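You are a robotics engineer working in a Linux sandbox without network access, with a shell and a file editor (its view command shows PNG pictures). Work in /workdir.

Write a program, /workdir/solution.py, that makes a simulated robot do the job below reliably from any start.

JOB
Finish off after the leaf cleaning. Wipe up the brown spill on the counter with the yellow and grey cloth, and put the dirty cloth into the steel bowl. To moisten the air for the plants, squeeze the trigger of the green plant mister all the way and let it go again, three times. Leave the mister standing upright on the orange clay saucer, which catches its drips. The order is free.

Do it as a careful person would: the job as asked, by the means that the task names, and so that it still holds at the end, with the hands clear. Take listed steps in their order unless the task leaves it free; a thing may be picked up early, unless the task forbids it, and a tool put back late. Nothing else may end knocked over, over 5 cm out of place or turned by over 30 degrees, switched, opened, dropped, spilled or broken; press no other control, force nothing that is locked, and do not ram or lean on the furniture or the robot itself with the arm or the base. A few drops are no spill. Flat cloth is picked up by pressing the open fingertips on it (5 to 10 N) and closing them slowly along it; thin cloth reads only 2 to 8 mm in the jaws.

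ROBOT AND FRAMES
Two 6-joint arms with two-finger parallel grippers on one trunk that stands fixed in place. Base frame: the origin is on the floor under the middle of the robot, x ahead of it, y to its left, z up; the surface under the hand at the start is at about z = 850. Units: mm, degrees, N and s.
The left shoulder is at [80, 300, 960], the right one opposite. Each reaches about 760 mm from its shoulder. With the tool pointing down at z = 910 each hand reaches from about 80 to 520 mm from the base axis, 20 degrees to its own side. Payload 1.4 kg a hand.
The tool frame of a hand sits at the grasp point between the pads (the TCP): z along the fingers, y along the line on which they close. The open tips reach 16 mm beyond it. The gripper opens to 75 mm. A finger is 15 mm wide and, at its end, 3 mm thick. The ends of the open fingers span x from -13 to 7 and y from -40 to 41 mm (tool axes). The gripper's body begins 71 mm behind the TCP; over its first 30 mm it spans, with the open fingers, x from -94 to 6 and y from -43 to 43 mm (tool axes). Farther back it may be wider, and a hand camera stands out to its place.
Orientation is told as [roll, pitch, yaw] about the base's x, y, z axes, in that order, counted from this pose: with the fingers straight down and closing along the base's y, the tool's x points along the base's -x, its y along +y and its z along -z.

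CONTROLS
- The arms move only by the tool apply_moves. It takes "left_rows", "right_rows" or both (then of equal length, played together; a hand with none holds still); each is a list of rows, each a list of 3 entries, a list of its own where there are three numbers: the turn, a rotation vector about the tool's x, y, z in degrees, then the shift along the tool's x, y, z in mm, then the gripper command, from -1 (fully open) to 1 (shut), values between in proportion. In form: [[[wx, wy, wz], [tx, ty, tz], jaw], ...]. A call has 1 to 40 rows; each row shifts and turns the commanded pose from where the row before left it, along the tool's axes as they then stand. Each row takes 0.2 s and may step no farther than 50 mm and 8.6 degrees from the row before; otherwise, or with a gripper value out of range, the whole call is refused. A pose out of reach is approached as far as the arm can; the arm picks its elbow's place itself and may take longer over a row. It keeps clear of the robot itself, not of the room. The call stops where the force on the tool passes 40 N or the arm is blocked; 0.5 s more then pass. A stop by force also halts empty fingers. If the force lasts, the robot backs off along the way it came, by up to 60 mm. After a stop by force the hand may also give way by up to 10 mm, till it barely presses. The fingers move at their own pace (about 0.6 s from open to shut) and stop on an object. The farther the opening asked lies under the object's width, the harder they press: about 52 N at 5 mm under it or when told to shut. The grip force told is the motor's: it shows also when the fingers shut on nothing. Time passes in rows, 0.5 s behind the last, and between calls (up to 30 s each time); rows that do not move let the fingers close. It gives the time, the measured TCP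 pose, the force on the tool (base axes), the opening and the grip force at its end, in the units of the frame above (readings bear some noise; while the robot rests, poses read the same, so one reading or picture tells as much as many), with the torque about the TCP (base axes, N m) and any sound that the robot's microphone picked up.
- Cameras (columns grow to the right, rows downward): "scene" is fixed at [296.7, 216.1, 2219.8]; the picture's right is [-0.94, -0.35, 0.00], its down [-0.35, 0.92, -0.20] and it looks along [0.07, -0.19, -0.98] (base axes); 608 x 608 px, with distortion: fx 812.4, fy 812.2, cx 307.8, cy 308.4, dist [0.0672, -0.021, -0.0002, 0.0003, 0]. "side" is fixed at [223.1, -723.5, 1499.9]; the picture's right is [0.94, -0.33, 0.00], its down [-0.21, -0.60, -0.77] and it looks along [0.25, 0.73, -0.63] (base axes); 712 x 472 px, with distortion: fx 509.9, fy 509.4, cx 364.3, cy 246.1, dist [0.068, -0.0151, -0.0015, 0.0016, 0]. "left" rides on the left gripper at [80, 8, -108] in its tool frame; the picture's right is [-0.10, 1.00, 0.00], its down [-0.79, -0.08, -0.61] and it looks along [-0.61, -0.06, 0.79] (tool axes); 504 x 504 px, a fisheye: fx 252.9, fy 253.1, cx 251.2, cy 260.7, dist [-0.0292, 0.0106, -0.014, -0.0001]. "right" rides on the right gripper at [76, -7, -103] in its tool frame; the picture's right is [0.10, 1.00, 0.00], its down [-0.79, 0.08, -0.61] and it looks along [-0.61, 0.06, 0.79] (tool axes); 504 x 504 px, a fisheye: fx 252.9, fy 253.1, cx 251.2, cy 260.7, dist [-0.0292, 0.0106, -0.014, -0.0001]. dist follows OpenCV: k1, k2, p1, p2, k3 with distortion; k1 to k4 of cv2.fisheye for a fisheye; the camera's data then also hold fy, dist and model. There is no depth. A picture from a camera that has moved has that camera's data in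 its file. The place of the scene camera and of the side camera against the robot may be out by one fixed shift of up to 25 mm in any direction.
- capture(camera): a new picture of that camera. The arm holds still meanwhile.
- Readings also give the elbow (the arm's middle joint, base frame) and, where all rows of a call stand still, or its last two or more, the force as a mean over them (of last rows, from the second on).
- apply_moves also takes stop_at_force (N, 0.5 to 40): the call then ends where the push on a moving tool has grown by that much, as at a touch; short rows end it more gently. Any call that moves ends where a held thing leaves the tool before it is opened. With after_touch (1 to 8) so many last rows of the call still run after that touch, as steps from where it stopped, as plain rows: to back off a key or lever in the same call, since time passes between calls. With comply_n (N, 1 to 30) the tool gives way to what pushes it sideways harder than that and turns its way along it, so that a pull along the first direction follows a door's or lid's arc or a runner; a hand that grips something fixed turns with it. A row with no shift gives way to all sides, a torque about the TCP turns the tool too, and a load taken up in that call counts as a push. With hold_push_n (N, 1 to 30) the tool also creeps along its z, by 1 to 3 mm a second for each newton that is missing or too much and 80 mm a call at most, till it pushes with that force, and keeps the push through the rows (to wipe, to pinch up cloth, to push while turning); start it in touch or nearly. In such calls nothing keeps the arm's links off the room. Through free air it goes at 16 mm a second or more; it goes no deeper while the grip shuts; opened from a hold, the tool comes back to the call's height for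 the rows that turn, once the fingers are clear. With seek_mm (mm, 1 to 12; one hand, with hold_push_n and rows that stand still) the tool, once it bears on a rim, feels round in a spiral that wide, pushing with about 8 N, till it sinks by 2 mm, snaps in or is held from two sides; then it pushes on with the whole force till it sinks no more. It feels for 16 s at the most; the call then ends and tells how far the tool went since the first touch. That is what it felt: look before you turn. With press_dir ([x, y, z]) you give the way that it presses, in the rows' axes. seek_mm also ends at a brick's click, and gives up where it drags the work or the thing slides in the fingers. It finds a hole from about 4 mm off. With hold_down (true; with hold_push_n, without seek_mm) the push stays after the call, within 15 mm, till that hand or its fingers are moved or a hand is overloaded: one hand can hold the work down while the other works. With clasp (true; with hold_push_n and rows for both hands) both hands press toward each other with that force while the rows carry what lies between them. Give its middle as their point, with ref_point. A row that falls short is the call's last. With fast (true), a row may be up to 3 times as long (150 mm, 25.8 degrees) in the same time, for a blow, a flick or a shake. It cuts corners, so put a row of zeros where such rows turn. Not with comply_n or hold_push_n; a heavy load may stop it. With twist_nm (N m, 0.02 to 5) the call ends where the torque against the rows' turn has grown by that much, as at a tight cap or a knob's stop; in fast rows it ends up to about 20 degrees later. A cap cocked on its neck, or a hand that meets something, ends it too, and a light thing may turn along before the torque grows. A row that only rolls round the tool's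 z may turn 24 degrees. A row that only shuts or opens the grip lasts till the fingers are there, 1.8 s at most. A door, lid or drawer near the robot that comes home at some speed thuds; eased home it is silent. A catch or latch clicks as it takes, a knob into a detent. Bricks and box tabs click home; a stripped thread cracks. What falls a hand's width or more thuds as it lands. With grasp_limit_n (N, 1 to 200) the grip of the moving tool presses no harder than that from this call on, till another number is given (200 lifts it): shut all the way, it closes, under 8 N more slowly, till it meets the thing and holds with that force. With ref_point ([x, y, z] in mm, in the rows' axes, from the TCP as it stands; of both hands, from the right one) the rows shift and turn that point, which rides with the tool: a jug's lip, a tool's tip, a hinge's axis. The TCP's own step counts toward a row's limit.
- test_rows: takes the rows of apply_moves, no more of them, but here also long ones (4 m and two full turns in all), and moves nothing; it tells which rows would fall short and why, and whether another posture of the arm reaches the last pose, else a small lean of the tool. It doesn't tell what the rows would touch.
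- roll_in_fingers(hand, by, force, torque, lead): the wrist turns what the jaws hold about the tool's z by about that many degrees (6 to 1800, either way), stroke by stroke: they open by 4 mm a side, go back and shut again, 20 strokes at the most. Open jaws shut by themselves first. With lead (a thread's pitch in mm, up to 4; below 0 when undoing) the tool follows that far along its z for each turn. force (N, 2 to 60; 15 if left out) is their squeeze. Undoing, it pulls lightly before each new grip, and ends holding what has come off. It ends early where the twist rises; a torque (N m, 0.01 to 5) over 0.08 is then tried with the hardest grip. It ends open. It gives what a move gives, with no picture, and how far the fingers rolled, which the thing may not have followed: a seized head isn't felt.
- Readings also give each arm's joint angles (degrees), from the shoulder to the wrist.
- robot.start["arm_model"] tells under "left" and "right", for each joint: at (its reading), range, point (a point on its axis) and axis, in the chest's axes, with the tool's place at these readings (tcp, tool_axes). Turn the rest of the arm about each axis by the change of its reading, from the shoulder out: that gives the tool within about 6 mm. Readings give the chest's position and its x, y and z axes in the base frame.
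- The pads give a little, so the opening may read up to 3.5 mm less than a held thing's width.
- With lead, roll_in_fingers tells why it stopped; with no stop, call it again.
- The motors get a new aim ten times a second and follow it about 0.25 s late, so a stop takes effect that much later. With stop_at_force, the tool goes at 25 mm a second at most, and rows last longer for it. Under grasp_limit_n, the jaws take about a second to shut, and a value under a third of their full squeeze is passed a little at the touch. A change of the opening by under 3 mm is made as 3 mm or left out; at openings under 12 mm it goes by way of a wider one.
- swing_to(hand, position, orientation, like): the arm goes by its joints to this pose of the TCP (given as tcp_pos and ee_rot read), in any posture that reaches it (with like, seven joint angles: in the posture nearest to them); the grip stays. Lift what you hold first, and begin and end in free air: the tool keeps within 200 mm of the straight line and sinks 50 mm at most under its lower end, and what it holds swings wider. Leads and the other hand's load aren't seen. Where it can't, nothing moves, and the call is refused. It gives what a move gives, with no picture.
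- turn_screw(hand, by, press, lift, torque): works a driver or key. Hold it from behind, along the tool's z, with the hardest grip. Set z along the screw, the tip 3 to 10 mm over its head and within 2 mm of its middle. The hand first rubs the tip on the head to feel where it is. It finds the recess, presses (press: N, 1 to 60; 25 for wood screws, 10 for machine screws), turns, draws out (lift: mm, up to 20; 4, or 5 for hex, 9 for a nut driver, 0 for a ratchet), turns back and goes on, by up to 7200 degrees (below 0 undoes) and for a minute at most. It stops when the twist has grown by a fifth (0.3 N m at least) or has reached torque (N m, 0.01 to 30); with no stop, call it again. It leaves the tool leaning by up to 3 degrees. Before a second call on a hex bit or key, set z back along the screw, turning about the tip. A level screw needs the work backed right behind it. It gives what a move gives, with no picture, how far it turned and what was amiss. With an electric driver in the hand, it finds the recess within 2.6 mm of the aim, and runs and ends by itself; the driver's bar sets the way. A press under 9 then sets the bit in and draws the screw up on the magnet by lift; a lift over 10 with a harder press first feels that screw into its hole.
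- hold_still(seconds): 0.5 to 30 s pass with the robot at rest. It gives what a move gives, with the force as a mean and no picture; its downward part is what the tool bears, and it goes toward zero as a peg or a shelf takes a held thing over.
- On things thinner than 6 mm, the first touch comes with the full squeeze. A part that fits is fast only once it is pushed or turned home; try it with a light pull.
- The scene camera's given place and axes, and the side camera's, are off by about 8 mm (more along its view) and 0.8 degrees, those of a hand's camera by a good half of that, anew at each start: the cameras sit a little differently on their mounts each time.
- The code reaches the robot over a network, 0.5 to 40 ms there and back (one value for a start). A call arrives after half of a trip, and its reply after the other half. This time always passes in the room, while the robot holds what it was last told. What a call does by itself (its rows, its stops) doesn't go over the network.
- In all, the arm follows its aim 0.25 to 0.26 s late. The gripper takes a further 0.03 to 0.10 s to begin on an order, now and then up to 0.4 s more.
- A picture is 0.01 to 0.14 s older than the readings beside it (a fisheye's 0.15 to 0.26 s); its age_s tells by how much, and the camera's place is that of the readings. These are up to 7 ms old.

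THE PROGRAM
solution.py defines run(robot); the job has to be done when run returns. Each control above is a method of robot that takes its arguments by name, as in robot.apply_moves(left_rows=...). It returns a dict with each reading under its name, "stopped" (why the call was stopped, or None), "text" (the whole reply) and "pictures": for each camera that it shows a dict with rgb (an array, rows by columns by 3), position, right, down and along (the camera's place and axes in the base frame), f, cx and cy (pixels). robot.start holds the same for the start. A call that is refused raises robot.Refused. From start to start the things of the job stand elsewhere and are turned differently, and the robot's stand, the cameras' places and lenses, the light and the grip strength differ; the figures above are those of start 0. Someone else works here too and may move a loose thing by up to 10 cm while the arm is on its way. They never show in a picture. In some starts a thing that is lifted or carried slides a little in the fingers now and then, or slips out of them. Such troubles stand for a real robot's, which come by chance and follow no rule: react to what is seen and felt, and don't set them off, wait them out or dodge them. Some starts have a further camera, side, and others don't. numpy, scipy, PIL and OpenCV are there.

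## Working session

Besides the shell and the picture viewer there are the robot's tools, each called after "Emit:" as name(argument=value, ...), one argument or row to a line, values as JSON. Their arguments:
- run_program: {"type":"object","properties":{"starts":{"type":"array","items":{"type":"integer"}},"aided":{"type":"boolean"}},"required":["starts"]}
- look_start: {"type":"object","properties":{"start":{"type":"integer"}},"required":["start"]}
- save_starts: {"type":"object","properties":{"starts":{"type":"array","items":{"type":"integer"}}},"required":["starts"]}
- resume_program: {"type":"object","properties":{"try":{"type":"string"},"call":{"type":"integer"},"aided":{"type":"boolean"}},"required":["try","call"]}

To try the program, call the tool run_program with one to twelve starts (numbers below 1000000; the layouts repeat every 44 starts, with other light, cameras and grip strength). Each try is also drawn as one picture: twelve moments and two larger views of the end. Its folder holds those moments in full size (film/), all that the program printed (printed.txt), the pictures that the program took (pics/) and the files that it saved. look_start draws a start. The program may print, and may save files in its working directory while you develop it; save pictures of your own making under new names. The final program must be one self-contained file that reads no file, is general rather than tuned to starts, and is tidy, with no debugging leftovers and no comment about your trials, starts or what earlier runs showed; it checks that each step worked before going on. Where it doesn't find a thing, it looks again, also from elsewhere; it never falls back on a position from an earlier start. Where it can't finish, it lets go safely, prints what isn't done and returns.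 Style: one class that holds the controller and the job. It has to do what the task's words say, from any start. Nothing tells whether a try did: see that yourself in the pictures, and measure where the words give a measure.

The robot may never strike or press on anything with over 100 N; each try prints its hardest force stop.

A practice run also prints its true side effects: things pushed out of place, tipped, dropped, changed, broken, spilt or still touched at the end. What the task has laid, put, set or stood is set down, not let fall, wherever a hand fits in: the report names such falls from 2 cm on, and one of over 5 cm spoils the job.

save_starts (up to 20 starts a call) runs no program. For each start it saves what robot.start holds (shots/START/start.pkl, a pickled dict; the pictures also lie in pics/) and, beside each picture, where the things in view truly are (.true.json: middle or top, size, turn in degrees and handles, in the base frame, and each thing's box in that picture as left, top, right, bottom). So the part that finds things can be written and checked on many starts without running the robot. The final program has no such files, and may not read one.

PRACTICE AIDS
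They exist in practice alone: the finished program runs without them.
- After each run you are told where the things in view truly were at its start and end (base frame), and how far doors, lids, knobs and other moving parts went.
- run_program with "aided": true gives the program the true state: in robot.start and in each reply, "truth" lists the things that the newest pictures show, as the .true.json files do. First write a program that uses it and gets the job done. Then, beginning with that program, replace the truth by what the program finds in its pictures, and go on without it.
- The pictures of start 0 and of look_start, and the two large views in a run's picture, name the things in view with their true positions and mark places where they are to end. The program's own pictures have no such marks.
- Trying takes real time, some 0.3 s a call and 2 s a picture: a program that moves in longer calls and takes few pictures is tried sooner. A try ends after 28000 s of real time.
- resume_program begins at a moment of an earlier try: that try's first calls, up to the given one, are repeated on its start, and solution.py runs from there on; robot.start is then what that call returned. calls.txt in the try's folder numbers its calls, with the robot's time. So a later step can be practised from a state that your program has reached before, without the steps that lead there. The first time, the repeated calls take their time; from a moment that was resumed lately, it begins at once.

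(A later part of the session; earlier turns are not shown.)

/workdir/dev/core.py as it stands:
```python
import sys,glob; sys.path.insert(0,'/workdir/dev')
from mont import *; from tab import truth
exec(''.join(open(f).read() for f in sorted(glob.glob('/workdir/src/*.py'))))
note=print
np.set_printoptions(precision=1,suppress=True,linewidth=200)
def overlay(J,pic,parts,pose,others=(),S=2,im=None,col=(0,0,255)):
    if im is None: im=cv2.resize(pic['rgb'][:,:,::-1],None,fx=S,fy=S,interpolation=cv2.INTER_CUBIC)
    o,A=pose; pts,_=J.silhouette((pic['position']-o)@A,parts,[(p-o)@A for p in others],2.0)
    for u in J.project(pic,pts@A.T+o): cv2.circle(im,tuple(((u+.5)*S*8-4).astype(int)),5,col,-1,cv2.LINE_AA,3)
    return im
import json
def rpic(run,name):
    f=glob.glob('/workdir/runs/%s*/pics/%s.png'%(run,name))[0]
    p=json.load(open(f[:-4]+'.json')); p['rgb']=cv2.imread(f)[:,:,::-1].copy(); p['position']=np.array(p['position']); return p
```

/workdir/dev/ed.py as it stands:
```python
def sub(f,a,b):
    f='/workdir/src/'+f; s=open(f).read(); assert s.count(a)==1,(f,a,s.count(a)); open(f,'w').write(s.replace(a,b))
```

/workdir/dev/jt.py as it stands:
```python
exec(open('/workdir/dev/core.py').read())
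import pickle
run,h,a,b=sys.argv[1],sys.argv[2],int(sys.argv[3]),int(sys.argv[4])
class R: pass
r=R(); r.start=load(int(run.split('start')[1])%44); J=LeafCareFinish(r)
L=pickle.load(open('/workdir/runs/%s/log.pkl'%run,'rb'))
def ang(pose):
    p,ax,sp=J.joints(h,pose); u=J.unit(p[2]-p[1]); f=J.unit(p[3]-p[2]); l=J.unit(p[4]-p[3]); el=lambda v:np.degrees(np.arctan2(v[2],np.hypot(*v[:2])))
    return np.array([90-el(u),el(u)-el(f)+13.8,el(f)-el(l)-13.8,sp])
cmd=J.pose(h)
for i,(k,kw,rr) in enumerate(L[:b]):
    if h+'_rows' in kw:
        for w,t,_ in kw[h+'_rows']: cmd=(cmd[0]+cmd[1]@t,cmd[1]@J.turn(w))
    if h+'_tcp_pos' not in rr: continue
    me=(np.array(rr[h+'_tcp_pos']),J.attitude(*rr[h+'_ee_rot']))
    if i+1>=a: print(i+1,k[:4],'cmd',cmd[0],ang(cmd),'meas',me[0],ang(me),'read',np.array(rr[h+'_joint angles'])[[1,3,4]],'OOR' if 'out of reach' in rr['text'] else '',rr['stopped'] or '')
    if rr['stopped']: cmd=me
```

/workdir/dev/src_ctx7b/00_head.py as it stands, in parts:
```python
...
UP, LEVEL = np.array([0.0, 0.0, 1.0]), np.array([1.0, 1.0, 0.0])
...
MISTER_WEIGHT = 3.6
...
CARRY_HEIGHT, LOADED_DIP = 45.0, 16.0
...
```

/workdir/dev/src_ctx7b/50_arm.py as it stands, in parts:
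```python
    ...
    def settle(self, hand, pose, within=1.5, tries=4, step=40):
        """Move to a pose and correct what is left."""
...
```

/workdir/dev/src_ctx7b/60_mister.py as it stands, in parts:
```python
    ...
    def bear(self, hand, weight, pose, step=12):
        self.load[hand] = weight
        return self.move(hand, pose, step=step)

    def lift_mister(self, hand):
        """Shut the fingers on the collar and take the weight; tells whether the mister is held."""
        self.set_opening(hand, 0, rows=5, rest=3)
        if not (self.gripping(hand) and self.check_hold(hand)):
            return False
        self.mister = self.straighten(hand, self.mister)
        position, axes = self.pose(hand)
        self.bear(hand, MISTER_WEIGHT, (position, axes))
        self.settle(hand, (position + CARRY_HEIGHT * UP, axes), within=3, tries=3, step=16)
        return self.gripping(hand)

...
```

```bash
cd /workdir && cat src/70_cloth.py src/80_job.py src/90_run.py dev/dbg.py dev/e.py dev/b.sh
```

```text
    # ---------------------------------------------------------------- the cloth

    def cloth_middle(self):
        return np.r_[self.cloth.mean(0), COUNTER]

    def choose_pinch(self, hand, middle, tilts=(10, 20, 30, 35), near=None):
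        """Merit, tilt and yaw of the best pinch there: closing along the cloth's length, and at a yaw near that one."""
        short = np.linalg.eigh(np.cov(self.cloth.T))[1][:, 0]
        across = np.degrees(np.arctan2(short[1], short[0]))
        choices = []
        for tilt, yaw in itertools.product(tilts, self.bearing(hand, middle) + np.arange(-90, 91, 10)):
            way = [self.tool_pose(middle + height * UP, tilt, yaw) for height in (CLOTH_HOVER, CLOTH_TOUCH)]
            skew = abs((yaw - across + 90) % 180 - 90)
            cost = 0.1 * skew + 0.1 * tilt + (0 if near is None else 0.1 * abs(yaw - near))
            choices.append((self.ease(hand, way) - cost, tilt, yaw))
        return max(choices)

    def plan_pinch(self, hand, **wishes):
        """Merit, tilt, yaw and place of the best pinch, which is as near to the cloth's middle as the arm allows."""
        middle = self.cloth_middle()
        plans = [(*self.choose_pinch(hand, middle, **wishes), middle)]
        if plans[0][0] < 15:
            for reach, angle in itertools.product((25, 50), range(0, 360, 45)):
                place = middle + self.turn(angle * UP) @ [reach, 0, 0]
                if (np.linalg.norm(self.cloth - place[:2], axis=1) < 20).sum() * PLAN_STEP ** 2 > 1100:
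                    merit, tilt, yaw = self.choose_pinch(hand, place, **wishes)
                    plans.append((merit - 0.15 * reach, tilt, yaw, place))
        return max(plans, key=lambda plan: plan[0])

    def press(self, hand, force, pose):
        """Press down at a pose with this force, or with as much of it as the arm can without seeming blocked."""
        shifts = self.jacobian(hand, pose)[:3]
        give = np.linalg.norm(shifts @ (SOFTNESS * shifts[2]))
        self.bear(hand, -min(force, 0.85 * LONGEST_LAG / give), pose, step=7)

    def pinch_cloth(self, hand, **wishes):
        """Press the open fingertips on the cloth and shut them; returns the pose there, or None."""
        self.opening[hand] = FULL_OPENING
        for _ in range(5):
            merit, tilt, yaw, planned = self.plan_pinch(hand, **wishes)
            if merit < -5:
                return None
            if not self.follow(hand, self.clear_way(hand, self.tool_pose(planned + CLOTH_HOVER * UP, tilt, yaw))):
                continue
            if self.refresh(self.look(hand), 'cloth'):
                return None
            merit, tilt, yaw, place = self.plan_pinch(hand, tilts=(tilt,), near=yaw)
            position, axes = self.tool_pose(place + CLOTH_TOUCH * UP, tilt, yaw)
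            note('   cloth by hand', place - planned, len(self.cloth), merit, tilt, yaw)
            if (np.linalg.norm(place - planned) < 35
                    and self.ease(hand, [self.pose(hand), (position + 25 * UP, axes)]) > min(merit, 20) - 8):
                break
        else:
            return None
        self.settle(hand, (position + 25 * UP, axes), within=4, tries=2, step=20)
        self.press(hand, PINCH_FORCE / 2, (position, axes))
        position[2] = self.pose(hand)[0][2]
        for _ in range(3):
            self.press(hand, PINCH_FORCE, (position, axes))
            note('   pressed', self.pose(hand)[0] - position, position, self.load[hand], self.lag(hand))
            if self.set_opening(hand, 0, rows=12, rest=2):
                break
            self.opening[hand] = self.readings[hand + '_opening']
        note('   pinched', self.readings[hand + '_opening'], self.pose(hand)[0] - position)
        if self.holding_cloth(hand):
            return position, axes
        self.let_go_cloth(hand)
        return None

    def holding_cloth(self, hand):
        return self.readings[hand + '_opening'] > 1.2

    def let_go_cloth(self, hand, rise=CLOTH_HOVER):
        self.trim[hand][:] = 0
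        position, axes = self.pose(hand)
        self.bear(hand, 0.0, (position, axes))
        self.set_opening(hand, 50, rows=4, rest=1)
        self.move(hand, (np.r_[position[:2], max(position[2], COUNTER + rise)], axes), step=20)

    def plan_wipe(self, hand):
        """Tilt, yaw and the far ends of three strokes that take the cloth over the whole spill."""
        points = np.c_[PLAN[self.spill], np.full(self.spill.sum(), COUNTER + CLOTH_TOUCH)]
        middle = (points.min(0) + points.max(0)) / 2
        plans = []
        for tilt, yaw in itertools.product((25, 35), range(-120, -29, 10) if hand == LEFT else range(30, 121, 10)):
            ahead, aside = self.turn(yaw * UP).T[:2]
            far = ((points - middle) @ ahead).max()
            ends, lacking = [], 0
            for lane in (0, -25, 25):
                for short in range(0, 121, 10):
                    end = middle + lane * aside + (far - short) * ahead
                    if self.ease(hand, [self.tool_pose(end, tilt, yaw)]) >= 22:
                        break
                ends.append(end)
                lacking += short / 3
            start = middle - 130 * ahead
            merit = self.ease(hand, [self.tool_pose(start, tilt, yaw)]) - 0.5 * lacking - 0.5 * abs(abs(yaw) - 90)
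            plans.append((merit, tilt, yaw, start, ends))
        return max(plans, key=lambda plan: plan[0])

    def drag(self, hand, height, tilt, yaw, *places):
        """Slide the pinched cloth through these places; tells whether it is still held."""
        self.move(hand, *(self.tool_pose([*place[:2], height], tilt, yaw) for place in places), step=20)
        return self.holding_cloth(hand)

    def spill_left(self, pic):
        """How many square mm of the spill's place look brown, and how many are hidden."""
        brown = self.brownness(pic)
        place = ndimage.binary_dilation(self.spill, iterations=4)
        around = ndimage.binary_dilation(self.spill, iterations=16) & ~place & np.isfinite(brown)
        level = np.median(brown[around]) if around.any() else 0.0
        seen = ndimage.binary_erosion(np.isfinite(brown), iterations=2)
        return ((brown > level + 0.035) & seen & place).sum() * PLAN_STEP ** 2, (self.spill & ~seen).sum() * PLAN_STEP ** 2

    def hand_over_place(self, hand, tilt, yaw):
        """Where this hand can leave the cloth so that the other one reaches it."""
        def merit(place):
            reach = min(self.ease(hand, [self.tool_pose(place + CLOTH_TOUCH * UP, tilt, yaw)]),
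                        self.choose_pinch(self.other(hand), place, tilts=(20, 35))[0])
            return reach + 0.1 * min(np.linalg.norm(place - self.bowl), 280) - 0.03 * np.linalg.norm(place - middle)

        middle = (self.base[LEFT] + self.base[RIGHT]) / 2 * LEVEL + [390, 0, COUNTER]
        return max((middle + [x, y, 0] for x in (-20, 20) for y in range(-90, 121, 30)), key=merit)

    def wipe_strokes(self, hand, pinch):
        """Slide the pinched cloth over the spill, lane by lane; tells whether the spill is gone."""
        height, yaw = pinch[0][2], self.yaw_of(pinch[1])
        self.press(hand, WIPE_FORCE, pinch)
        for _ in range(3):
            for lane in range(3):
                self.refresh(self.look('scene'), 'bowl')
                _, tilt, yaw, start, ends = self.plan_wipe(hand)
                if not self.drag(hand, height, tilt, yaw, start, ends[lane], start):
                    return False
            if not self.drag(hand, height, tilt, yaw, start - self.turn(yaw * UP) @ [50, 0, 0]):
                return False
            if self.spill_gone():
                self.drag(hand, height, tilt, yaw, self.hand_over_place(hand, tilt, yaw))
                return True
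        return False

    def spill_gone(self):
        brown, hidden = self.spill_left(self.look('scene'))
        return brown < 40 and hidden < 0.25 * self.spill.sum() * PLAN_STEP ** 2

    def wipe(self):
        if self.spill is None:
            self.survey('spill')
        for _ in range(5):
            self.survey('cloth', 'bowl')
            _, tilt, yaw, _, _ = self.plan_wipe(LEFT)
            pinch = self.pinch_cloth(LEFT, tilts=(tilt,), near=yaw)
            wiped = pinch is not None and self.wipe_strokes(LEFT, pinch)
            if pinch is not None:
                self.let_go_cloth(LEFT)
            self.park(LEFT)
            if wiped:
                return
        raise Unfinished('the spill is not wiped up')

    def bowl_way(self, hand):
        """The best way down into the bowl: its merit and its poses."""
        ways = []
        bearing = self.bearing(hand, self.bowl)
        for tilt, shift, low in itertools.product((0, 8, 16, 24, 32), range(-20, 41, 10), (45, 55, 65, 80)):
            place = self.bowl + self.turn(bearing * UP) @ [shift, 0, 0]
            way = [self.tool_pose(self.bowl + CLOTH_CLEAR * UP, 70, bearing), self.tool_pose(place + 200 * UP, 42, bearing),
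                   self.tool_pose(place + 130 * UP, max(tilt, 15), bearing), self.tool_pose(place + low * UP, tilt, bearing)]
            ways.append((self.ease(hand, way[-1:], enough=32) - 0.3 * low - 0.05 * abs(shift), way))
        ways = sorted(ways, key=lambda way: -way[0])[:12]
        return max(((merit + self.ease(hand, way, enough=25), way) for merit, way in ways), key=lambda way: way[0])

    def cloth_in_bowl(self):
        """Whether the cloth shows through the bowl's mouth and nowhere else."""
        eye = np.array(self.robot.start['pictures']['scene']['position'])
        at_rim = self.cloth + (eye[:2] - self.cloth) * (BOWL_HEIGHT - 10) / (eye[2] - COUNTER - 10)
        return np.mean(np.linalg.norm(at_rim - self.bowl[:2], axis=1) < BOWL_RADIUS) > 0.98

    def carry_cloth(self, hand, pinch):
        """Lift the pinched cloth, lower it into the bowl and let it go there."""
        position, axes = pinch
        self.bear(hand, CLOTH_WEIGHT, (position + 40 * UP, axes))
        if not self.holding_cloth(hand):
            return self.let_go_cloth(hand)
        self.move(hand, self.tool_pose([*position[:2], COUNTER + CLOTH_CLEAR], 75, self.yaw_of(axes)), step=25)
        for _ in range(3):
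            self.refresh(self.look('scene'), 'bowl')
            way = self.bowl_way(hand)[1]
            if not self.holding_cloth(hand) or np.linalg.norm(way[0][0] - self.pose(hand)[0]) < 20:
                break
            self.move(hand, way[0], step=25)
        if not self.holding_cloth(hand):
            return self.set_opening(hand, FULL_OPENING)
        self.move(hand, *way[1:], step=20)
        self.let_go_cloth(hand, rise=0)
        self.move(hand, *way[2:0:-1], step=25)

    def pass_cloth(self):
        """Slide the cloth with the left hand to where the right one reaches it."""
        pinch = self.pinch_cloth(LEFT)
        if pinch is not None:
            tilt, yaw = self.tilt_of(pinch[1]), self.yaw_of(pinch[1])
            self.press(LEFT, WIPE_FORCE, pinch)
            self.drag(LEFT, pinch[0][2], tilt, yaw, self.hand_over_place(LEFT, tilt, yaw))
            self.let_go_cloth(LEFT)
        self.park(LEFT)

    def stow_cloth(self):
        for _ in range(6):
            self.survey('cloth', 'bowl')
            if self.cloth_in_bowl():
                return
            if self.plan_pinch(RIGHT)[0] < 3:
                self.pass_cloth()
                continue
            pinch = self.pinch_cloth(RIGHT)
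            if pinch is not None:
                self.carry_cloth(RIGHT, pinch)
            self.park(RIGHT)
        raise Unfinished('the cloth is not in the bowl')

    # ------------------------------------------------------------------ the job

    def free_hands(self):
        """Put down whatever is held, and take the hands away."""
        for hand in HANDS:
            if self.hold is not None and self.gripping(hand):
                self.stand_aside(hand)
                self.let_go_mister(hand)
            self.load[hand] = 0.0
            self.set_opening(hand, FULL_OPENING, rows=4)
            self.park(hand)

    def attempt(self, step):
        """Do one step, beginning anew where it fails; returns what kept it from being done, or None."""
        for _ in range(2):
            try:
                return step()
            except (Unfinished, self.robot.Refused) as trouble:
                reason = str(trouble)
            try:
                self.free_hands()
            except (Unfinished, self.robot.Refused):
                pass
        return reason

    def finish(self):
        for hand in HANDS:
            self.take_in(hand, self.robot.start)
        self.refresh(self.look('scene'), 'spill', 'cloth', 'mister', 'leaves')
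        steps = [('misting', self.mist), ('mister on the saucer', self.place_mister),
                 ('wiping', self.wipe), ('cloth in the bowl', self.stow_cloth)]
        # The mister's steps come up again at the end, in case they failed or no longer hold.
        troubles = {name: self.attempt(step) for name, step in steps + steps[:2]}
        for name, trouble in troubles.items():
            if trouble:
                print(f'Not done: {name} ({trouble})')


def run(robot):
    LeafCareFinish(robot).finish()

import pickle
np.set_printoptions(precision=1,suppress=True,linewidth=200)
LOG=[]
def note(*a): LOG.append(' '.join(str(x) for x in a))
class Spy:
    def __init__(s,robot):
        s.r=robot; s.start=robot.start; s.Refused=robot.Refused; s.T={}; s.n=0; s.k=0; s.tr(robot.start); s.log=[]
    def tr(s,r):
        for t in r.get('truth',[]): s.T[t['name']]=t
    def __getattr__(s,k):
        f=getattr(s.r,k)
        def g(**kw):
            r=f(**kw); s.n+=1; s.tr(r); s.log.append((k,kw,r))
            extra=[l[:100] for l in r.get('text','').split('\n') if l.startswith(('heard','stopped')) or 'out of reach' in l]
            if extra or r.get('stopped'): note('   #%d'%s.n,r.get('stopped'),extra)
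            return r
        return g
    def mis(s):
        m=s.T['plant mister']; return 'true %s yaw %s tilt %s trig %s'%(m['centre'],m['yaw'],m['tilt'],s.T['trigger of the mister']['now'])
    def save(s):
        pickle.dump([(k,kw,{a:b for a,b in r.items() if a!='pictures'}|{'pictures':{c:{a:b for a,b in p.items() if a!='rgb'} for c,p in r.get('pictures',{}).items()}}) for k,kw,r in s.log],open('log.pkl','wb')); open('notes.txt','w').write('\n'.join(LOG)+'\n')
def draw(J,name):
    pic,share,strength,(o,A),hidden=J.dbg; G,Lb,W=J.mister_parts(); S=2
    im=cv2.resize(pic['rgb'][:,:,::-1],None,fx=S,fy=S,interpolation=cv2.INTER_CUBIC)
    for parts,oth,O,B,col in ((G+Lb+W,[(p-o)@A for p in hidden],o,A,(0,0,255)),(hidden[:4],[],np.zeros(3),np.eye(3),(255,255,0))):
        pts,_=J.silhouette((pic['position']-O)@B,parts,oth,2.5)
        for u in J.project(pic,pts@B.T+O): cv2.circle(im,tuple(((u+.5)*S*8-4).astype(int)),6,col,-1,cv2.LINE_AA,3)
    cv2.imwrite('fit_%s.png'%name,im[:800,250:750])
def trace(J,S,names):
    def fmt(v):
        if isinstance(v,tuple) and len(v)==2 and getattr(v[1],'shape',0)==(3,3): return '%s/%s'%(v[0],J.turn_vector(v[1]))
        if isinstance(v,(tuple,list)): return '('+' '.join(fmt(x) for x in v[:4])+')'
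        if isinstance(v,(float,np.floating)): return '%.1f'%v
        if isinstance(v,dict): return '.'
        if isinstance(v,np.ndarray) and v.size>9: return 'arr'
        return str(v)
    for n in names:
        def wrap(n,f):
            def g(*a,**k):
                r=f(*a,**k)
                if n=='sight_mister':
                    S.k+=1; draw(J,'%02d'%S.k); P,R=J.pose(a[0]); o,A=J.dbg[3]
                    note('#%d'%S.n,'fit',S.k,a[0][0],'%.2f'%J.dbg[1],'foot',o,'rot',J.turn_vector(A@J.turn(-90*UP)),'edge',A.T@(P+R@EDGE_POINT-o),'op',J.readings[a[0]+'_opening'],S.mis() if S.T else '')
                else: note('#%d'%S.n,n,*[fmt(x) for x in a if isinstance(x,str)],'->',fmt(r))
                return r
            return g
        setattr(J,n,wrap(n,getattr(J,n)))

def run(robot):
    import time
    S=Spy(robot); J=LeafCareFinish(S); t=time.process_time()
    trace(J,S,'sight_mister approach_mister enclose_mister squeeze lift_mister carry_way let_go_mister on_saucer staging_place pinch_cloth plan_wipe spill_left bowl_way hand_over_place cloth_in_bowl attempt'.split())
    try: J.finish()
    finally:
        S.save()
        print('calls',S.n,'t',J.readings['time_s'],'cpu %.0f'%(time.process_time()-t),'clicks',sum('click' in r.get('text','') for _,_,r in S.log),'stops',[(i+1,r['stopped'][:30]) for i,(_,_,r) in enumerate(S.log) if r.get('stopped')][:4],'reach',[i+1 for i,(_,_,r) in enumerate(S.log) if 'out of reach' in r.get('text','')][:6],'heard',[(i+1,l[7:30]) for i,(_,_,r) in enumerate(S.log) for l in r.get('text','').split('\n') if l.startswith('heard') and 'click' not in l])
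#!/bin/sh
cd /workdir; cat src/[0-8]*.py dev/dbg.py ${1:-dev/e.py} > solution.py; python -m py_compile solution.py
```

```bash
cd /workdir && ls runs | tail -30; cat dev/lg.py dev/sm.py dev/sp.py dev/ed.py; cat runs/026_start69/notes.txt | cut -c1-230 | head -90
```

```text
022_start52
022_start54
023_start55
023_start56
023_start57
023_start58
023_start59
023_start60
023_start61
023_start63
024_start152
024_start165
024_start166
024_start167
024_start168
024_start170
024_start173
024_start174
025_start173
025_start217
025_start253
025_start256
025_start65
025_start66
025_start68
025_start69
026_start173
026_start217
026_start253
026_start69
import pickle,sys,glob,numpy as np
np.set_printoptions(precision=1,suppress=True,linewidth=200)
# lg.py RUN first last : calls with pose ; lg.py RUN thing : when the thing moved
L=pickle.load(open(glob.glob('/workdir/runs/'+sys.argv[1]+'*/log.pkl')[0],'rb'))
if sys.argv[2].isdigit():
    for i in range(int(sys.argv[2]),int(sys.argv[3])+1):
        k,kw,r=L[i-1]
        h=[x for x in ('left','right') if x+'_rows' in kw]
        if not h:
            T={t['name']:t for t in r.get('truth',[])}; m=T.get('plant mister')
            print(i,k,kw,(m['centre'],m['tilt']) if m else ''); continue
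        h=h[0]; rows=kw[h+'_rows']
        print(i,h[0],len(rows),'sum',np.sum([x[1] for x in rows],0),'pos',r[h+'_tcp_pos'],r[h+'_ee_rot'],'F',r[h+'_wrist_force'],'op',r[h+'_opening'],'elb',r[h+'_elbow'])
        for l in r['text'].split('\n'):
            if 'out of reach' in l or 'stopped' in l: print('    ',l[:420])
else:
    last=None
    for i,(k,kw,r) in enumerate(L):
        for t in r.get('truth',[]):
            if sys.argv[2] in t['name'] and 'trigger' not in t['name'] and 'head' not in t['name']:
                c=np.array(t['centre'])
                if last is None or np.linalg.norm(c-last)>(float(sys.argv[3]) if len(sys.argv)>3 else 2.5): print(i+1,r.get('time_s'),c,t.get('tilt')); last=c
import pickle,sys,glob,re,os,numpy as np
# sm.py RUN : events of each start (things nudged, mister tilts, stops)
for d in sorted(glob.glob('/workdir/runs/%s*'%sys.argv[1])):
    if not os.path.exists(d+'/log.pkl'): print(d,'no log'); continue
    L=pickle.load(open(d+'/log.pkl','rb')); N=open(d+'/notes.txt').read().split('\n')
    marks=[(int(l.split()[0][1:]),l.split()[1]) for l in N if re.match(r'#\d+ (?!fit)',l)]
    nxt=lambda i:next((n for k,n in marks if k>=i),'')
    print(os.path.basename(d),'calls',len(L),'approaches',sum(n=='approach_mister' for _,n in marks),'lifts',sum(n=='lift_mister' for _,n in marks),'pinches',sum(n=='pinch_cloth' for _,n in marks))
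    last={}
    for i,(k,kw,r) in enumerate(L,1):
        if r.get('stopped'): print('   #%d'%i,nxt(i),r['stopped'][:150])
        for l in r.get('text','').split('\n'):
            if (l.startswith('heard') and 'click' not in l) or 'out of reach' in l: print('   #%d'%i,nxt(i),l[:120])
        for t in r.get('truth',[]):
            n=t['name']
            if n in('steel mixing bowl','plant saucer'):
                c=np.r_[t['centre'],t['yaw']]
                if n in last and (np.linalg.norm((c-last[n])[:3])>2.5 or abs((c[3]-last[n][3]+180)%360-180)>2.5): print('   #%d'%i,nxt(i),n[-6:],last[n],'->',c,t['tilt'])
                last[n]=c
            if n=='plant mister' and t['tilt']>15 and last.get(n)!=t['tilt']: print('   #%d'%i,nxt(i),'mister tilt',t['tilt'],t['centre']); last[n]=t['tilt']
exec(open('/workdir/dev/core.py').read())
import os
class R: pass
ims=[]
for d in sorted(sum([glob.glob('/workdir/runs/%s*'%a) for a in sys.argv[1:]],[])):
    fs=sorted(glob.glob(d+'/pics/*scene.png')); run=os.path.basename(d)
    r=R(); r.start=load(0); J=LeafCareFinish(r)
    a,b=[rpic(run,os.path.basename(f)[:-4]) for f in (fs[0],fs[-1])]
    sp=J.find_spill(a); c=np.argwhere(sp).mean(0).astype(int); sl=np.s_[c[0]-36:c[0]+36,c[1]-36:c[1]+36]
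    t=[np.clip((J.plan_view(p,J.balanced(p),0)[sl]-1)*500+150,0,255).astype(np.uint8)[::-1,::-1,::-1] for p in (a,b)]
    v=cv2.resize(np.hstack(t),None,fx=2,fy=2); cv2.putText(v,run[9:],(3,15),0,0.5,(0,0,255),1); ims.append(v)
cv2.imwrite('/workdir/dev/m.png',mont(ims,4))
def sub(f,a,b):
    f='/workdir/src/'+f; s=open(f).read(); assert s.count(a)==1,(f,a,s.count(a)); open(f,'w').write(s.replace(a,b))
   shifts [0. 0. 0.]
   shifts [0. 0. 0.]
   shifts [0. 0. 0.]
#11 fit 1 l 0.94 foot [660.1  34.5 857.4] rot [-1.7 -1.7 -0.2] edge [ 26.8 125.4 173.3] op 75.0 true [660.0, 40.0, 931.0] yaw -90.0 tilt 0 trig -0.0
   slant [-2.  -0.5]
#14 fit 2 l 0.96 foot [646.1  44.1 851.6] rot [0.2 0.5 0.1] edge [ 14.4  64.1 170.4] op 75.0 true [660.0, 40.0, 931.0] yaw -90.0 tilt 0 trig -0.0
   slant [-1.4 -0.6]
#17 fit 3 l 0.98 foot [647.1  39.6 851. ] rot [-0.2 -0.5 -0.5] edge [ 16.4  32.  173.2] op 75.0 true [660.0, 40.0, 931.0] yaw -90.0 tilt 0 trig -0.0
   slant [-1.9 -0.5]
   shifts [1. 1. 1.]
#18 approach_mister left -> True
#23 fit 4 l 0.98 foot [646.8  40.6 850.9] rot [-0.1 -0.1 -1.3] edge [ 15.3   0.3 170.5] op 75.0 true [660.0, 40.0, 931.0] yaw -90.0 tilt 0 trig -0.0
#23 enclose_mister left -> True
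   #24 None ['heard: click']
   squeezed 50.9 54.2
#25 squeeze left -> True
#27 fit 5 l 0.98 foot [648.   44.2 850.6] rot [-0.1 -0.3 -1. ] edge [ 11.5  -0.8 168.7] op 75.0 true [661.0, 43.0, 931.0] yaw -89.0 tilt 0 trig -0.0
#31 fit 6 l 0.98 foot [647.2  42.3 851.2] rot [-0.2 -0.2 -1.1] edge [ 17.3  -0.5 169.9] op 75.0 true [661.0, 43.0, 931.0] yaw -89.0 tilt 0 trig -0.0
#31 enclose_mister left -> True
   #32 None ['heard: click']
   squeezed 50.6 53.6
#33 squeeze left -> True
#35 fit 7 l 0.98 foot [648.5  49.9 851.1] rot [-0.1 -0.5 -0.4] edge [ 11.   -1.3 170.7] op 74.9 true [661.0, 48.0, 931.0] yaw -89.0 tilt 0 trig -0.0
#38 fit 8 l 0.97 foot [648.5  50.7 850.5] rot [-0.2 -0.4 -0.5] edge [ 14.4   0.  172.5] op 74.9 true [661.0, 48.0, 931.0] yaw -89.0 tilt 0 trig -0.0
#38 enclose_mister left -> True
   #39 None ['heard: click']
   squeezed 51.0 53.9
#40 squeeze left -> True
#42 fit 9 l 0.98 foot [648.9  51.9 851.1] rot [-0.1 -0.5 -0.8] edge [ 13.3   0.8 172.4] op 75.0 true [661.0, 50.0, 931.0] yaw -89.0 tilt 0 trig -0.0
   way out 38 -6 106 [26. 26. 26. 26. 26. 29. 35. 40. 46. 54. 67. 69. 70.]
#43 attempt -> None
#44 on_saucer -> False
   plan left [ 30.  30. -22.]
   plan left [ 30.  30. -18.]
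   plan right [30. 30. 27.]
   plan right [30. 30. 27.]
   shifts [2. 0. 1.]
   shifts [2. 0. 1.]
   shifts [3. 0. 1.]
#54 fit 10 r 0.97 foot [646.8  72.  875.4] rot [ 7.  -5.1 -0.1] edge [ -6.3 103.8 154.9] op 75.0 true [661.0, 50.0, 931.0] yaw -89.0 tilt 0 trig -0.0
   slant [-7.3  1.5]
#58 fit 11 r 1.00 foot [647.9  49.5 852.2] rot [-0.1 -0.5  0.8] edge [  3.2  59.9 165.4] op 46.0 true [661.0, 50.0, 931.0] yaw -89.0 tilt 0 trig -0.0
   slant [-7.9  1. ]
#61 fit 12 r 0.98 foot [648.   52.1 852.3] rot [0.  0.7 0.5] edge [ -1.5  32.4 164.7] op 46.0 true [661.0, 50.0, 931.0] yaw -89.0 tilt 0 trig -0.0
   slant [-7.   1.6]
   shifts [0. 1. 1.]
#62 approach_mister right -> True
   place (0.0, 167.0, 0.0)
#67 fit 13 r 1.00 foot [647.9  52.1 851.1] rot [0.2 0.5 0.1] edge [ -0.6   0.  164.7] op 46.0 true [661.0, 50.0, 931.0] yaw -89.0 tilt 0 trig -0.0
#67 enclose_mister right -> True
#70 fit 14 r 1.00 foot [647.4  51.9 850.2] rot [0.2 0.8 0.4] edge [ -0.1   0.5 165.4] op 28.3 true [661.0, 50.0, 931.0] yaw -89.0 tilt 0 trig -0.0
   slant [-6.   2.3]
   #71 stopped in row 5 (right hand): the arm was blocked; the commanded pose is now the measured one ['stopped in row 5 (right hand): the arm was blocked; the commanded pose is now the measured one']
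#75 lift_mister right -> True
#77 fit 15 r 1.00 foot [649.   51.7 897.8] rot [0.3 0.  0.5] edge [ -0.1   0.5 165.4] op 28.3 true [661.0, 49.0, 975.0] yaw -89.0 tilt 0 trig -0.0
   head 0.86 [ 0.1 -2.5  0. ]
   stances [(27, array([47., -3.,  0.])), (26, array([57., -3.,  0.])), (20, array([-43.,  -3.,   0.]))]
#78 carry_way right -> ((47.2 -3 0) ([ 659.3   28.7 1049.8]/[-2.6 89.3  2.4] [ 722.7  -98.7 1049.8]/[-5.3 89.2  5.1] [ 742.4 -157.  1049.8]/[-8.4 89.   8.2] [ 694.8 -224.2 1041.8]/[-36.7  83.7  36.9]))
   shifts [2. 0. 0.]
   shifts [0. 0. 0.]
   shifts [3. 1. 0.]
   shifts [2. 4. 0.]
#88 fit 16 r 1.00 foot [ 694.7 -224.6  907. ] rot [-0.2 -1.5 46.2] edge [ -0.1  -0.2 165.5] op 28.3 true [706.0, -220.0, 990.0] yaw -42.0 tilt 1 trig -0.0
   head 0.64 [4.7 7.2 0. ]
   over [47. -3.  0.] 27 [-0.9  7.6 12. ] 8 lag 14
#94 fit 17 r 1.00 foot [ 696.7 -225.7  895.3] rot [ 0.  -0.1 46.5] edge [ -0.2  -0.1 165.5] op 28.3 true [705.0, -228.0, 978.0] yaw -42.0 tilt 0 trig -0.0
   head 0.65 [-1.2 -1.3  0. ]
   over [47. -3.  0.] 27 [-1.5 -1.2  0.3] 2 lag 17
   too high by [-2.1 -1.3 -2.9]
#102 fit 18 r 0.97 foot [ 691.8 -226.4  855.2] rot [ 0.7 -1.  46.5] edge [ -2.8  -4.7 165.4] op 46.2 true [700.0, -229.0, 939.0] yaw -41.0 tilt 0 trig -0.0
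   way out 38 -6 90 [33. 36. 37. 38. 39. 41. 44. 43. 43. 42. 41. 43. 49.]
#103 let_go_mister right -> None
#105 on_saucer -> True
#105 attempt -> None
#106 plan_wipe left -> (25.0 35 -90 [423.7 140.  870. ])
   shifts [1. 0. 2.]
   shifts [1. 0. 0.]
   cloth by hand [-0.7  3.5  0. ] 4464 26.39590059116599 35 -82.89369832060953
   pressed [-4.9  0.9 -1.4] [443.5 211.6 864.6] -7.0 25.90779517797372
   pinched 8.6 [-2.4 -0.6 -1.2]
#117 pinch_cloth left -> [443.5 211.6 864.6]/[ 99.8 113.  -31.5]
#119 plan_wipe left -> (25.0 35 -90 [423.7 140.  870. ])
#121 plan_wipe left -> (25.0 35 -90 [423.7 140.  870. ])
#123 plan_wipe left -> (25.0 35 -90 [423.7 140.  870. ])
#126 spill_left -> (0.0 0.0)
#126 hand_over_place left -> [430.1  61.6 850. ]
#132 attempt -> None
#133 cloth_in_bowl -> False
   shifts [1. 0. 0.]
   shifts [2. 0. 0.]
```

```bash
cd /workdir && python dev/lg.py 026_start69 66 80; python dev/jt.py 026_start69 right 68 76; python dev/lg.py 025_start69 60 90 | cut -c1-260
```

```text
66 hold_still {'seconds': 0.5} ([661.0, 50.0, 931.0], 0)
67 capture {'camera': 'right'} ([661.0, 50.0, 931.0], 0)
68 r 8 sum [0. 0. 0.] pos [644.8, 53.0, 1023.4] [130.9, -81.9, -130.5] F [-2.9, -2.6, 1.7] op 28.3 elb [235.1, -153.1, 1121.8]
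69 hold_still {'seconds': 0.5} ([661.0, 50.0, 931.0], 0)
70 capture {'camera': 'right'} ([661.0, 50.0, 931.0], 0)
71 r 5 sum [-48.2   6.5   4.3] pos [644.7, 53.7, 1024.5] [131.4, -81.8, -130.7] F [1.1, 0.4, 0.2] op 28.3 elb [235.1, -153.1, 1121.8]
     stopped in row 5 (right hand): the arm was blocked; the commanded pose is now the measured one
72 r 3 sum [-54.3   7.    5.6] pos [644.3, 54.3, 1028.1] [132.9, -81.6, -132.1] F [-1.5, -2.0, -5.8] op 28.3 elb [234.1, -153.0, 1123.1]
73 r 3 sum [-47.    4.4   7.9] pos [645.0, 51.7, 1075.4] [131.8, -81.6, -131.5] F [4.9, 4.9, -5.6] op 28.3 elb [228.0, -160.0, 1134.0]
74 r 2 sum [19.6  1.6 -3. ] pos [644.8, 53.7, 1073.4] [131.8, -81.7, -131.0] F [4.9, 4.1, -0.9] op 28.3 elb [228.0, -159.1, 1133.0]
75 r 1 sum [ 3.3 -2.9 -0.2] pos [644.2, 52.5, 1071.1] [129.7, -81.7, -129.5] F [2.3, 1.2, -3.6] op 28.3 elb [228.0, -159.1, 1133.0]
76 hold_still {'seconds': 0.5} ([661.0, 49.0, 975.0], 0)
77 capture {'camera': 'right'} ([661.0, 49.0, 975.0], 0)
78 capture {'camera': 'scene'} ([661.0, 49.0, 975.0], 0)
79 r 5 sum [-28.6 -67.1  31.6] pos [679.0, -16.8, 1076.9] [139.8, -82.2, -135.5] F [6.6, 4.2, -3.4] op 28.3 elb [235.0, -196.1, 1150.0]
80 capture {'camera': 'scene'} ([695.0, -20.0, 978.0], 0)
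68 appl cmd [ 648.1   55.8 1024.6] [ 53.   67.8 -37.2  56.2] meas [ 644.8   53.  1023.4] [ 52.2  69.8 -38.9  60.5] read [ 52.2  69.8 -38.9]  
69 hold cmd [ 648.1   55.8 1024.6] [ 53.   67.8 -37.2  56.2] meas [ 644.8   53.1 1023.4] [ 52.2  69.9 -39.   60.6] read [ 52.2  69.8 -38.9]  
71 appl cmd [ 646.3   55.  1073.4] [ 50.6  67.  -41.3  54.5] meas [ 644.7   53.7 1024.5] [ 52.1  69.9 -39.   60.6] read [ 52.2  69.7 -38.9]  stopped in row 5 (right hand): the arm was blocked; the commanded pose is now the measured one
72 appl cmd [ 643.4   53.4 1079.5] [ 49.4  67.9 -41.2  56.5] meas [ 644.3   54.3 1028.1] [ 51.9  69.7 -39.   60.3] read [ 51.9  69.7 -39. ]  
73 appl cmd [ 642.4   48.9 1127.2] [ 46.5  62.  -32.3  45. ] meas [ 645.    51.7 1075.4] [ 48.8  64.2 -30.3  49.2] read [ 48.8  64.2 -30.2]  
74 appl cmd [ 642.9   54.1 1108. ] [ 47.6  63.4 -33.7  47.7] meas [ 644.8   53.7 1073.4] [ 49.   64.4 -30.4  49.4] read [ 49.   64.3 -30.4]  
75 appl cmd [ 643.4   51.8 1104.3] [ 47.8  63.8 -34.1  48.4] meas [ 644.2   52.5 1071.1] [ 49.   64.7 -30.5  50. ] read [ 49.   64.6 -30.5]  
76 hold cmd [ 643.4   51.8 1104.3] [ 47.8  63.8 -34.1  48.4] meas [ 644.3   52.5 1071. ] [ 49.   64.6 -30.5  49.9] read [ 49.   64.6 -30.5]  
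60 capture {'camera': 'right'} ([661.0, 46.0, 931.0], 0)
61 r 2 sum [ 9.3 -0.6 30.6] pos [609.6, 49.4, 1032.3] [129.9, -80.5, -130.4] F [-5.1, -4.7, 1.3] op 46.0 elb [213.9, -160.0, 1144.9]
62 r 1 sum [ 6.6 -0.3 -0.8] pos [610.4, 50.4, 1024.2] [129.5, -81.8, -129.6] F [-2.7, -2.2, 1.1] op 46.0 elb [214.9, -159.0, 1144.1]
63 hold_still {'seconds': 0.5} ([661.0, 46.0, 931.0], 0)
64 capture {'camera': 'right'} ([661.0, 46.0, 931.0], 0)
65 capture {'camera': 'scene'} ([661.0, 46.0, 931.0], 0)
66 r 3 sum [ 0.5 -0.9 21.6] pos [630.7, 49.5, 1025.2] [130.9, -81.7, -131.0] F [-10.4, -7.2, 1.2] op 46.0 elb [226.9, -155.8, 1132.0]
67 r 2 sum [-0.1 -0.1 12. ] pos [642.8, 48.5, 1026.5] [129.2, -81.8, -129.5] F [-5.9, -5.2, 0.5] op 46.0 elb [233.0, -155.1, 1126.0]
68 hold_still {'seconds': 0.5} ([661.0, 46.0, 931.0], 0)
69 capture {'camera': 'right'} ([661.0, 46.0, 931.0], 0)
70 r 8 sum [0. 0. 0.] pos [643.6, 49.4, 1025.5] [129.6, -81.7, -130.0] F [-4.9, -3.4, 0.4] op 28.4 elb [233.9, -153.9, 1124.1]
71 hold_still {'seconds': 0.5} ([661.0, 46.0, 931.0], 0)
72 capture {'camera': 'right'} ([661.0, 46.0, 931.0], 0)
73 r 4 sum [-47.3   6.9   3.4] pos [643.5, 50.5, 1029.2] [130.9, -81.4, -130.9] F [5.2, 3.9, -3.6] op 28.4 elb [234.0, -155.0, 1125.0]
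74 r 4 sum [-51.6   6.8   7. ] pos [642.8, 50.0, 1049.6] [118.6, -85.2, -118.7] F [-0.1, -0.1, -1.8] op 29.8 elb [229.1, -159.1, 1131.9]
     stopped in row 4 (right hand): the arm was blocked; the commanded pose is now the measured one
75 r 3 sum [-54.3   4.6   2.5] pos [643.6, 50.5, 1064.5] [126.0, -83.1, -126.0] F [5.6, 4.5, -4.8] op 29.8 elb [226.9, -160.0, 1134.0]
76 hold_still {'seconds': 0.5} ([654.0, 39.0, 955.0], 7)
77 capture {'camera': 'right'} ([654.0, 39.0, 955.0], 7)
78 capture {'camera': 'scene'} ([654.0, 39.0, 955.0], 7)
79 r 6 sum [-45.7 -86.3  28.3] pos [662.6, -45.6, 1104.5] [121.7, -75.9, -126.6] F [9.6, 5.3, -2.3] op 29.8 elb [218.9, -204.0, 1166.0]
80 capture {'camera': 'scene'} ([678.0, -46.0, 993.0], 3)
81 r 6 sum [ -2.8 -81.2  26.3] pos [675.5, -128.8, 1103.6] [114.8, -75.6, -132.0] F [-5.3, -1.7, -4.6] op 29.8 elb [222.0, -223.0, 1171.0]
82 capture {'camera': 'scene'} ([689.0, -126.0, 996.0], 4)
83 r 6 sum [ -3.1 -78.   51.2] pos [683.6, -221.0, 1101.7] [98.6, -75.8, -141.2] F [-3.9, -1.3, -2.7] op 29.8 elb [248.9, -229.1, 1150.9]
84 capture {'camera': 'scene'} ([695.0, -215.0, 999.0], 6)
85 hold_still {'seconds': 0.5} ([695.0, -215.0, 999.0], 6)
86 capture {'camera': 'right'} ([695.0, -215.0, 999.0], 6)
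87 capture {'camera': 'scene'} ([695.0, -215.0, 999.0], 6)
88 r 3 sum [31.6 -7.5 -2.9] pos [685.9, -219.5, 1073.5] [98.8, -75.9, -141.5] F [-0.6, -0.6, -1.0] op 29.6 elb [254.1, -226.9, 1146.0]
89 r 1 sum [10.  -2.2  1. ] pos [687.0, -219.7, 1063.5] [98.2, -76.9, -141.0] F [-2.6, -0.6, -0.7] op 29.6 elb [257.1, -226.0, 1143.0]
90 r 5 sum [30.  -8.3 -2.6] pos [686.0, -219.6, 1042.9] [93.6, -79.4, -136.5] F [2.4, 2.3, 0.2] op 29.6 elb [259.9, -224.9, 1139.9]
```

```bash
cd /workdir && python - <<'E'
import sys; sys.path.insert(0,'dev')
from ed import sub
sub('60_mister.py',"""        self.bear(hand, MISTER_WEIGHT, (position, axes))
        self.settle(hand, (position + CARRY_HEIGHT * UP, axes), within=3, tries=3, step=16)""","""        self.bear(hand, MISTER_WEIGHT, (position, axes), step=18)
        self.settle(hand, (position + CARRY_HEIGHT * UP, axes), within=3, tries=3, step=18)""")
E
sh dev/b.sh && OMP_NUM_THREADS=1 python dev/sp.py 025 026
```

```text
(no output)
```

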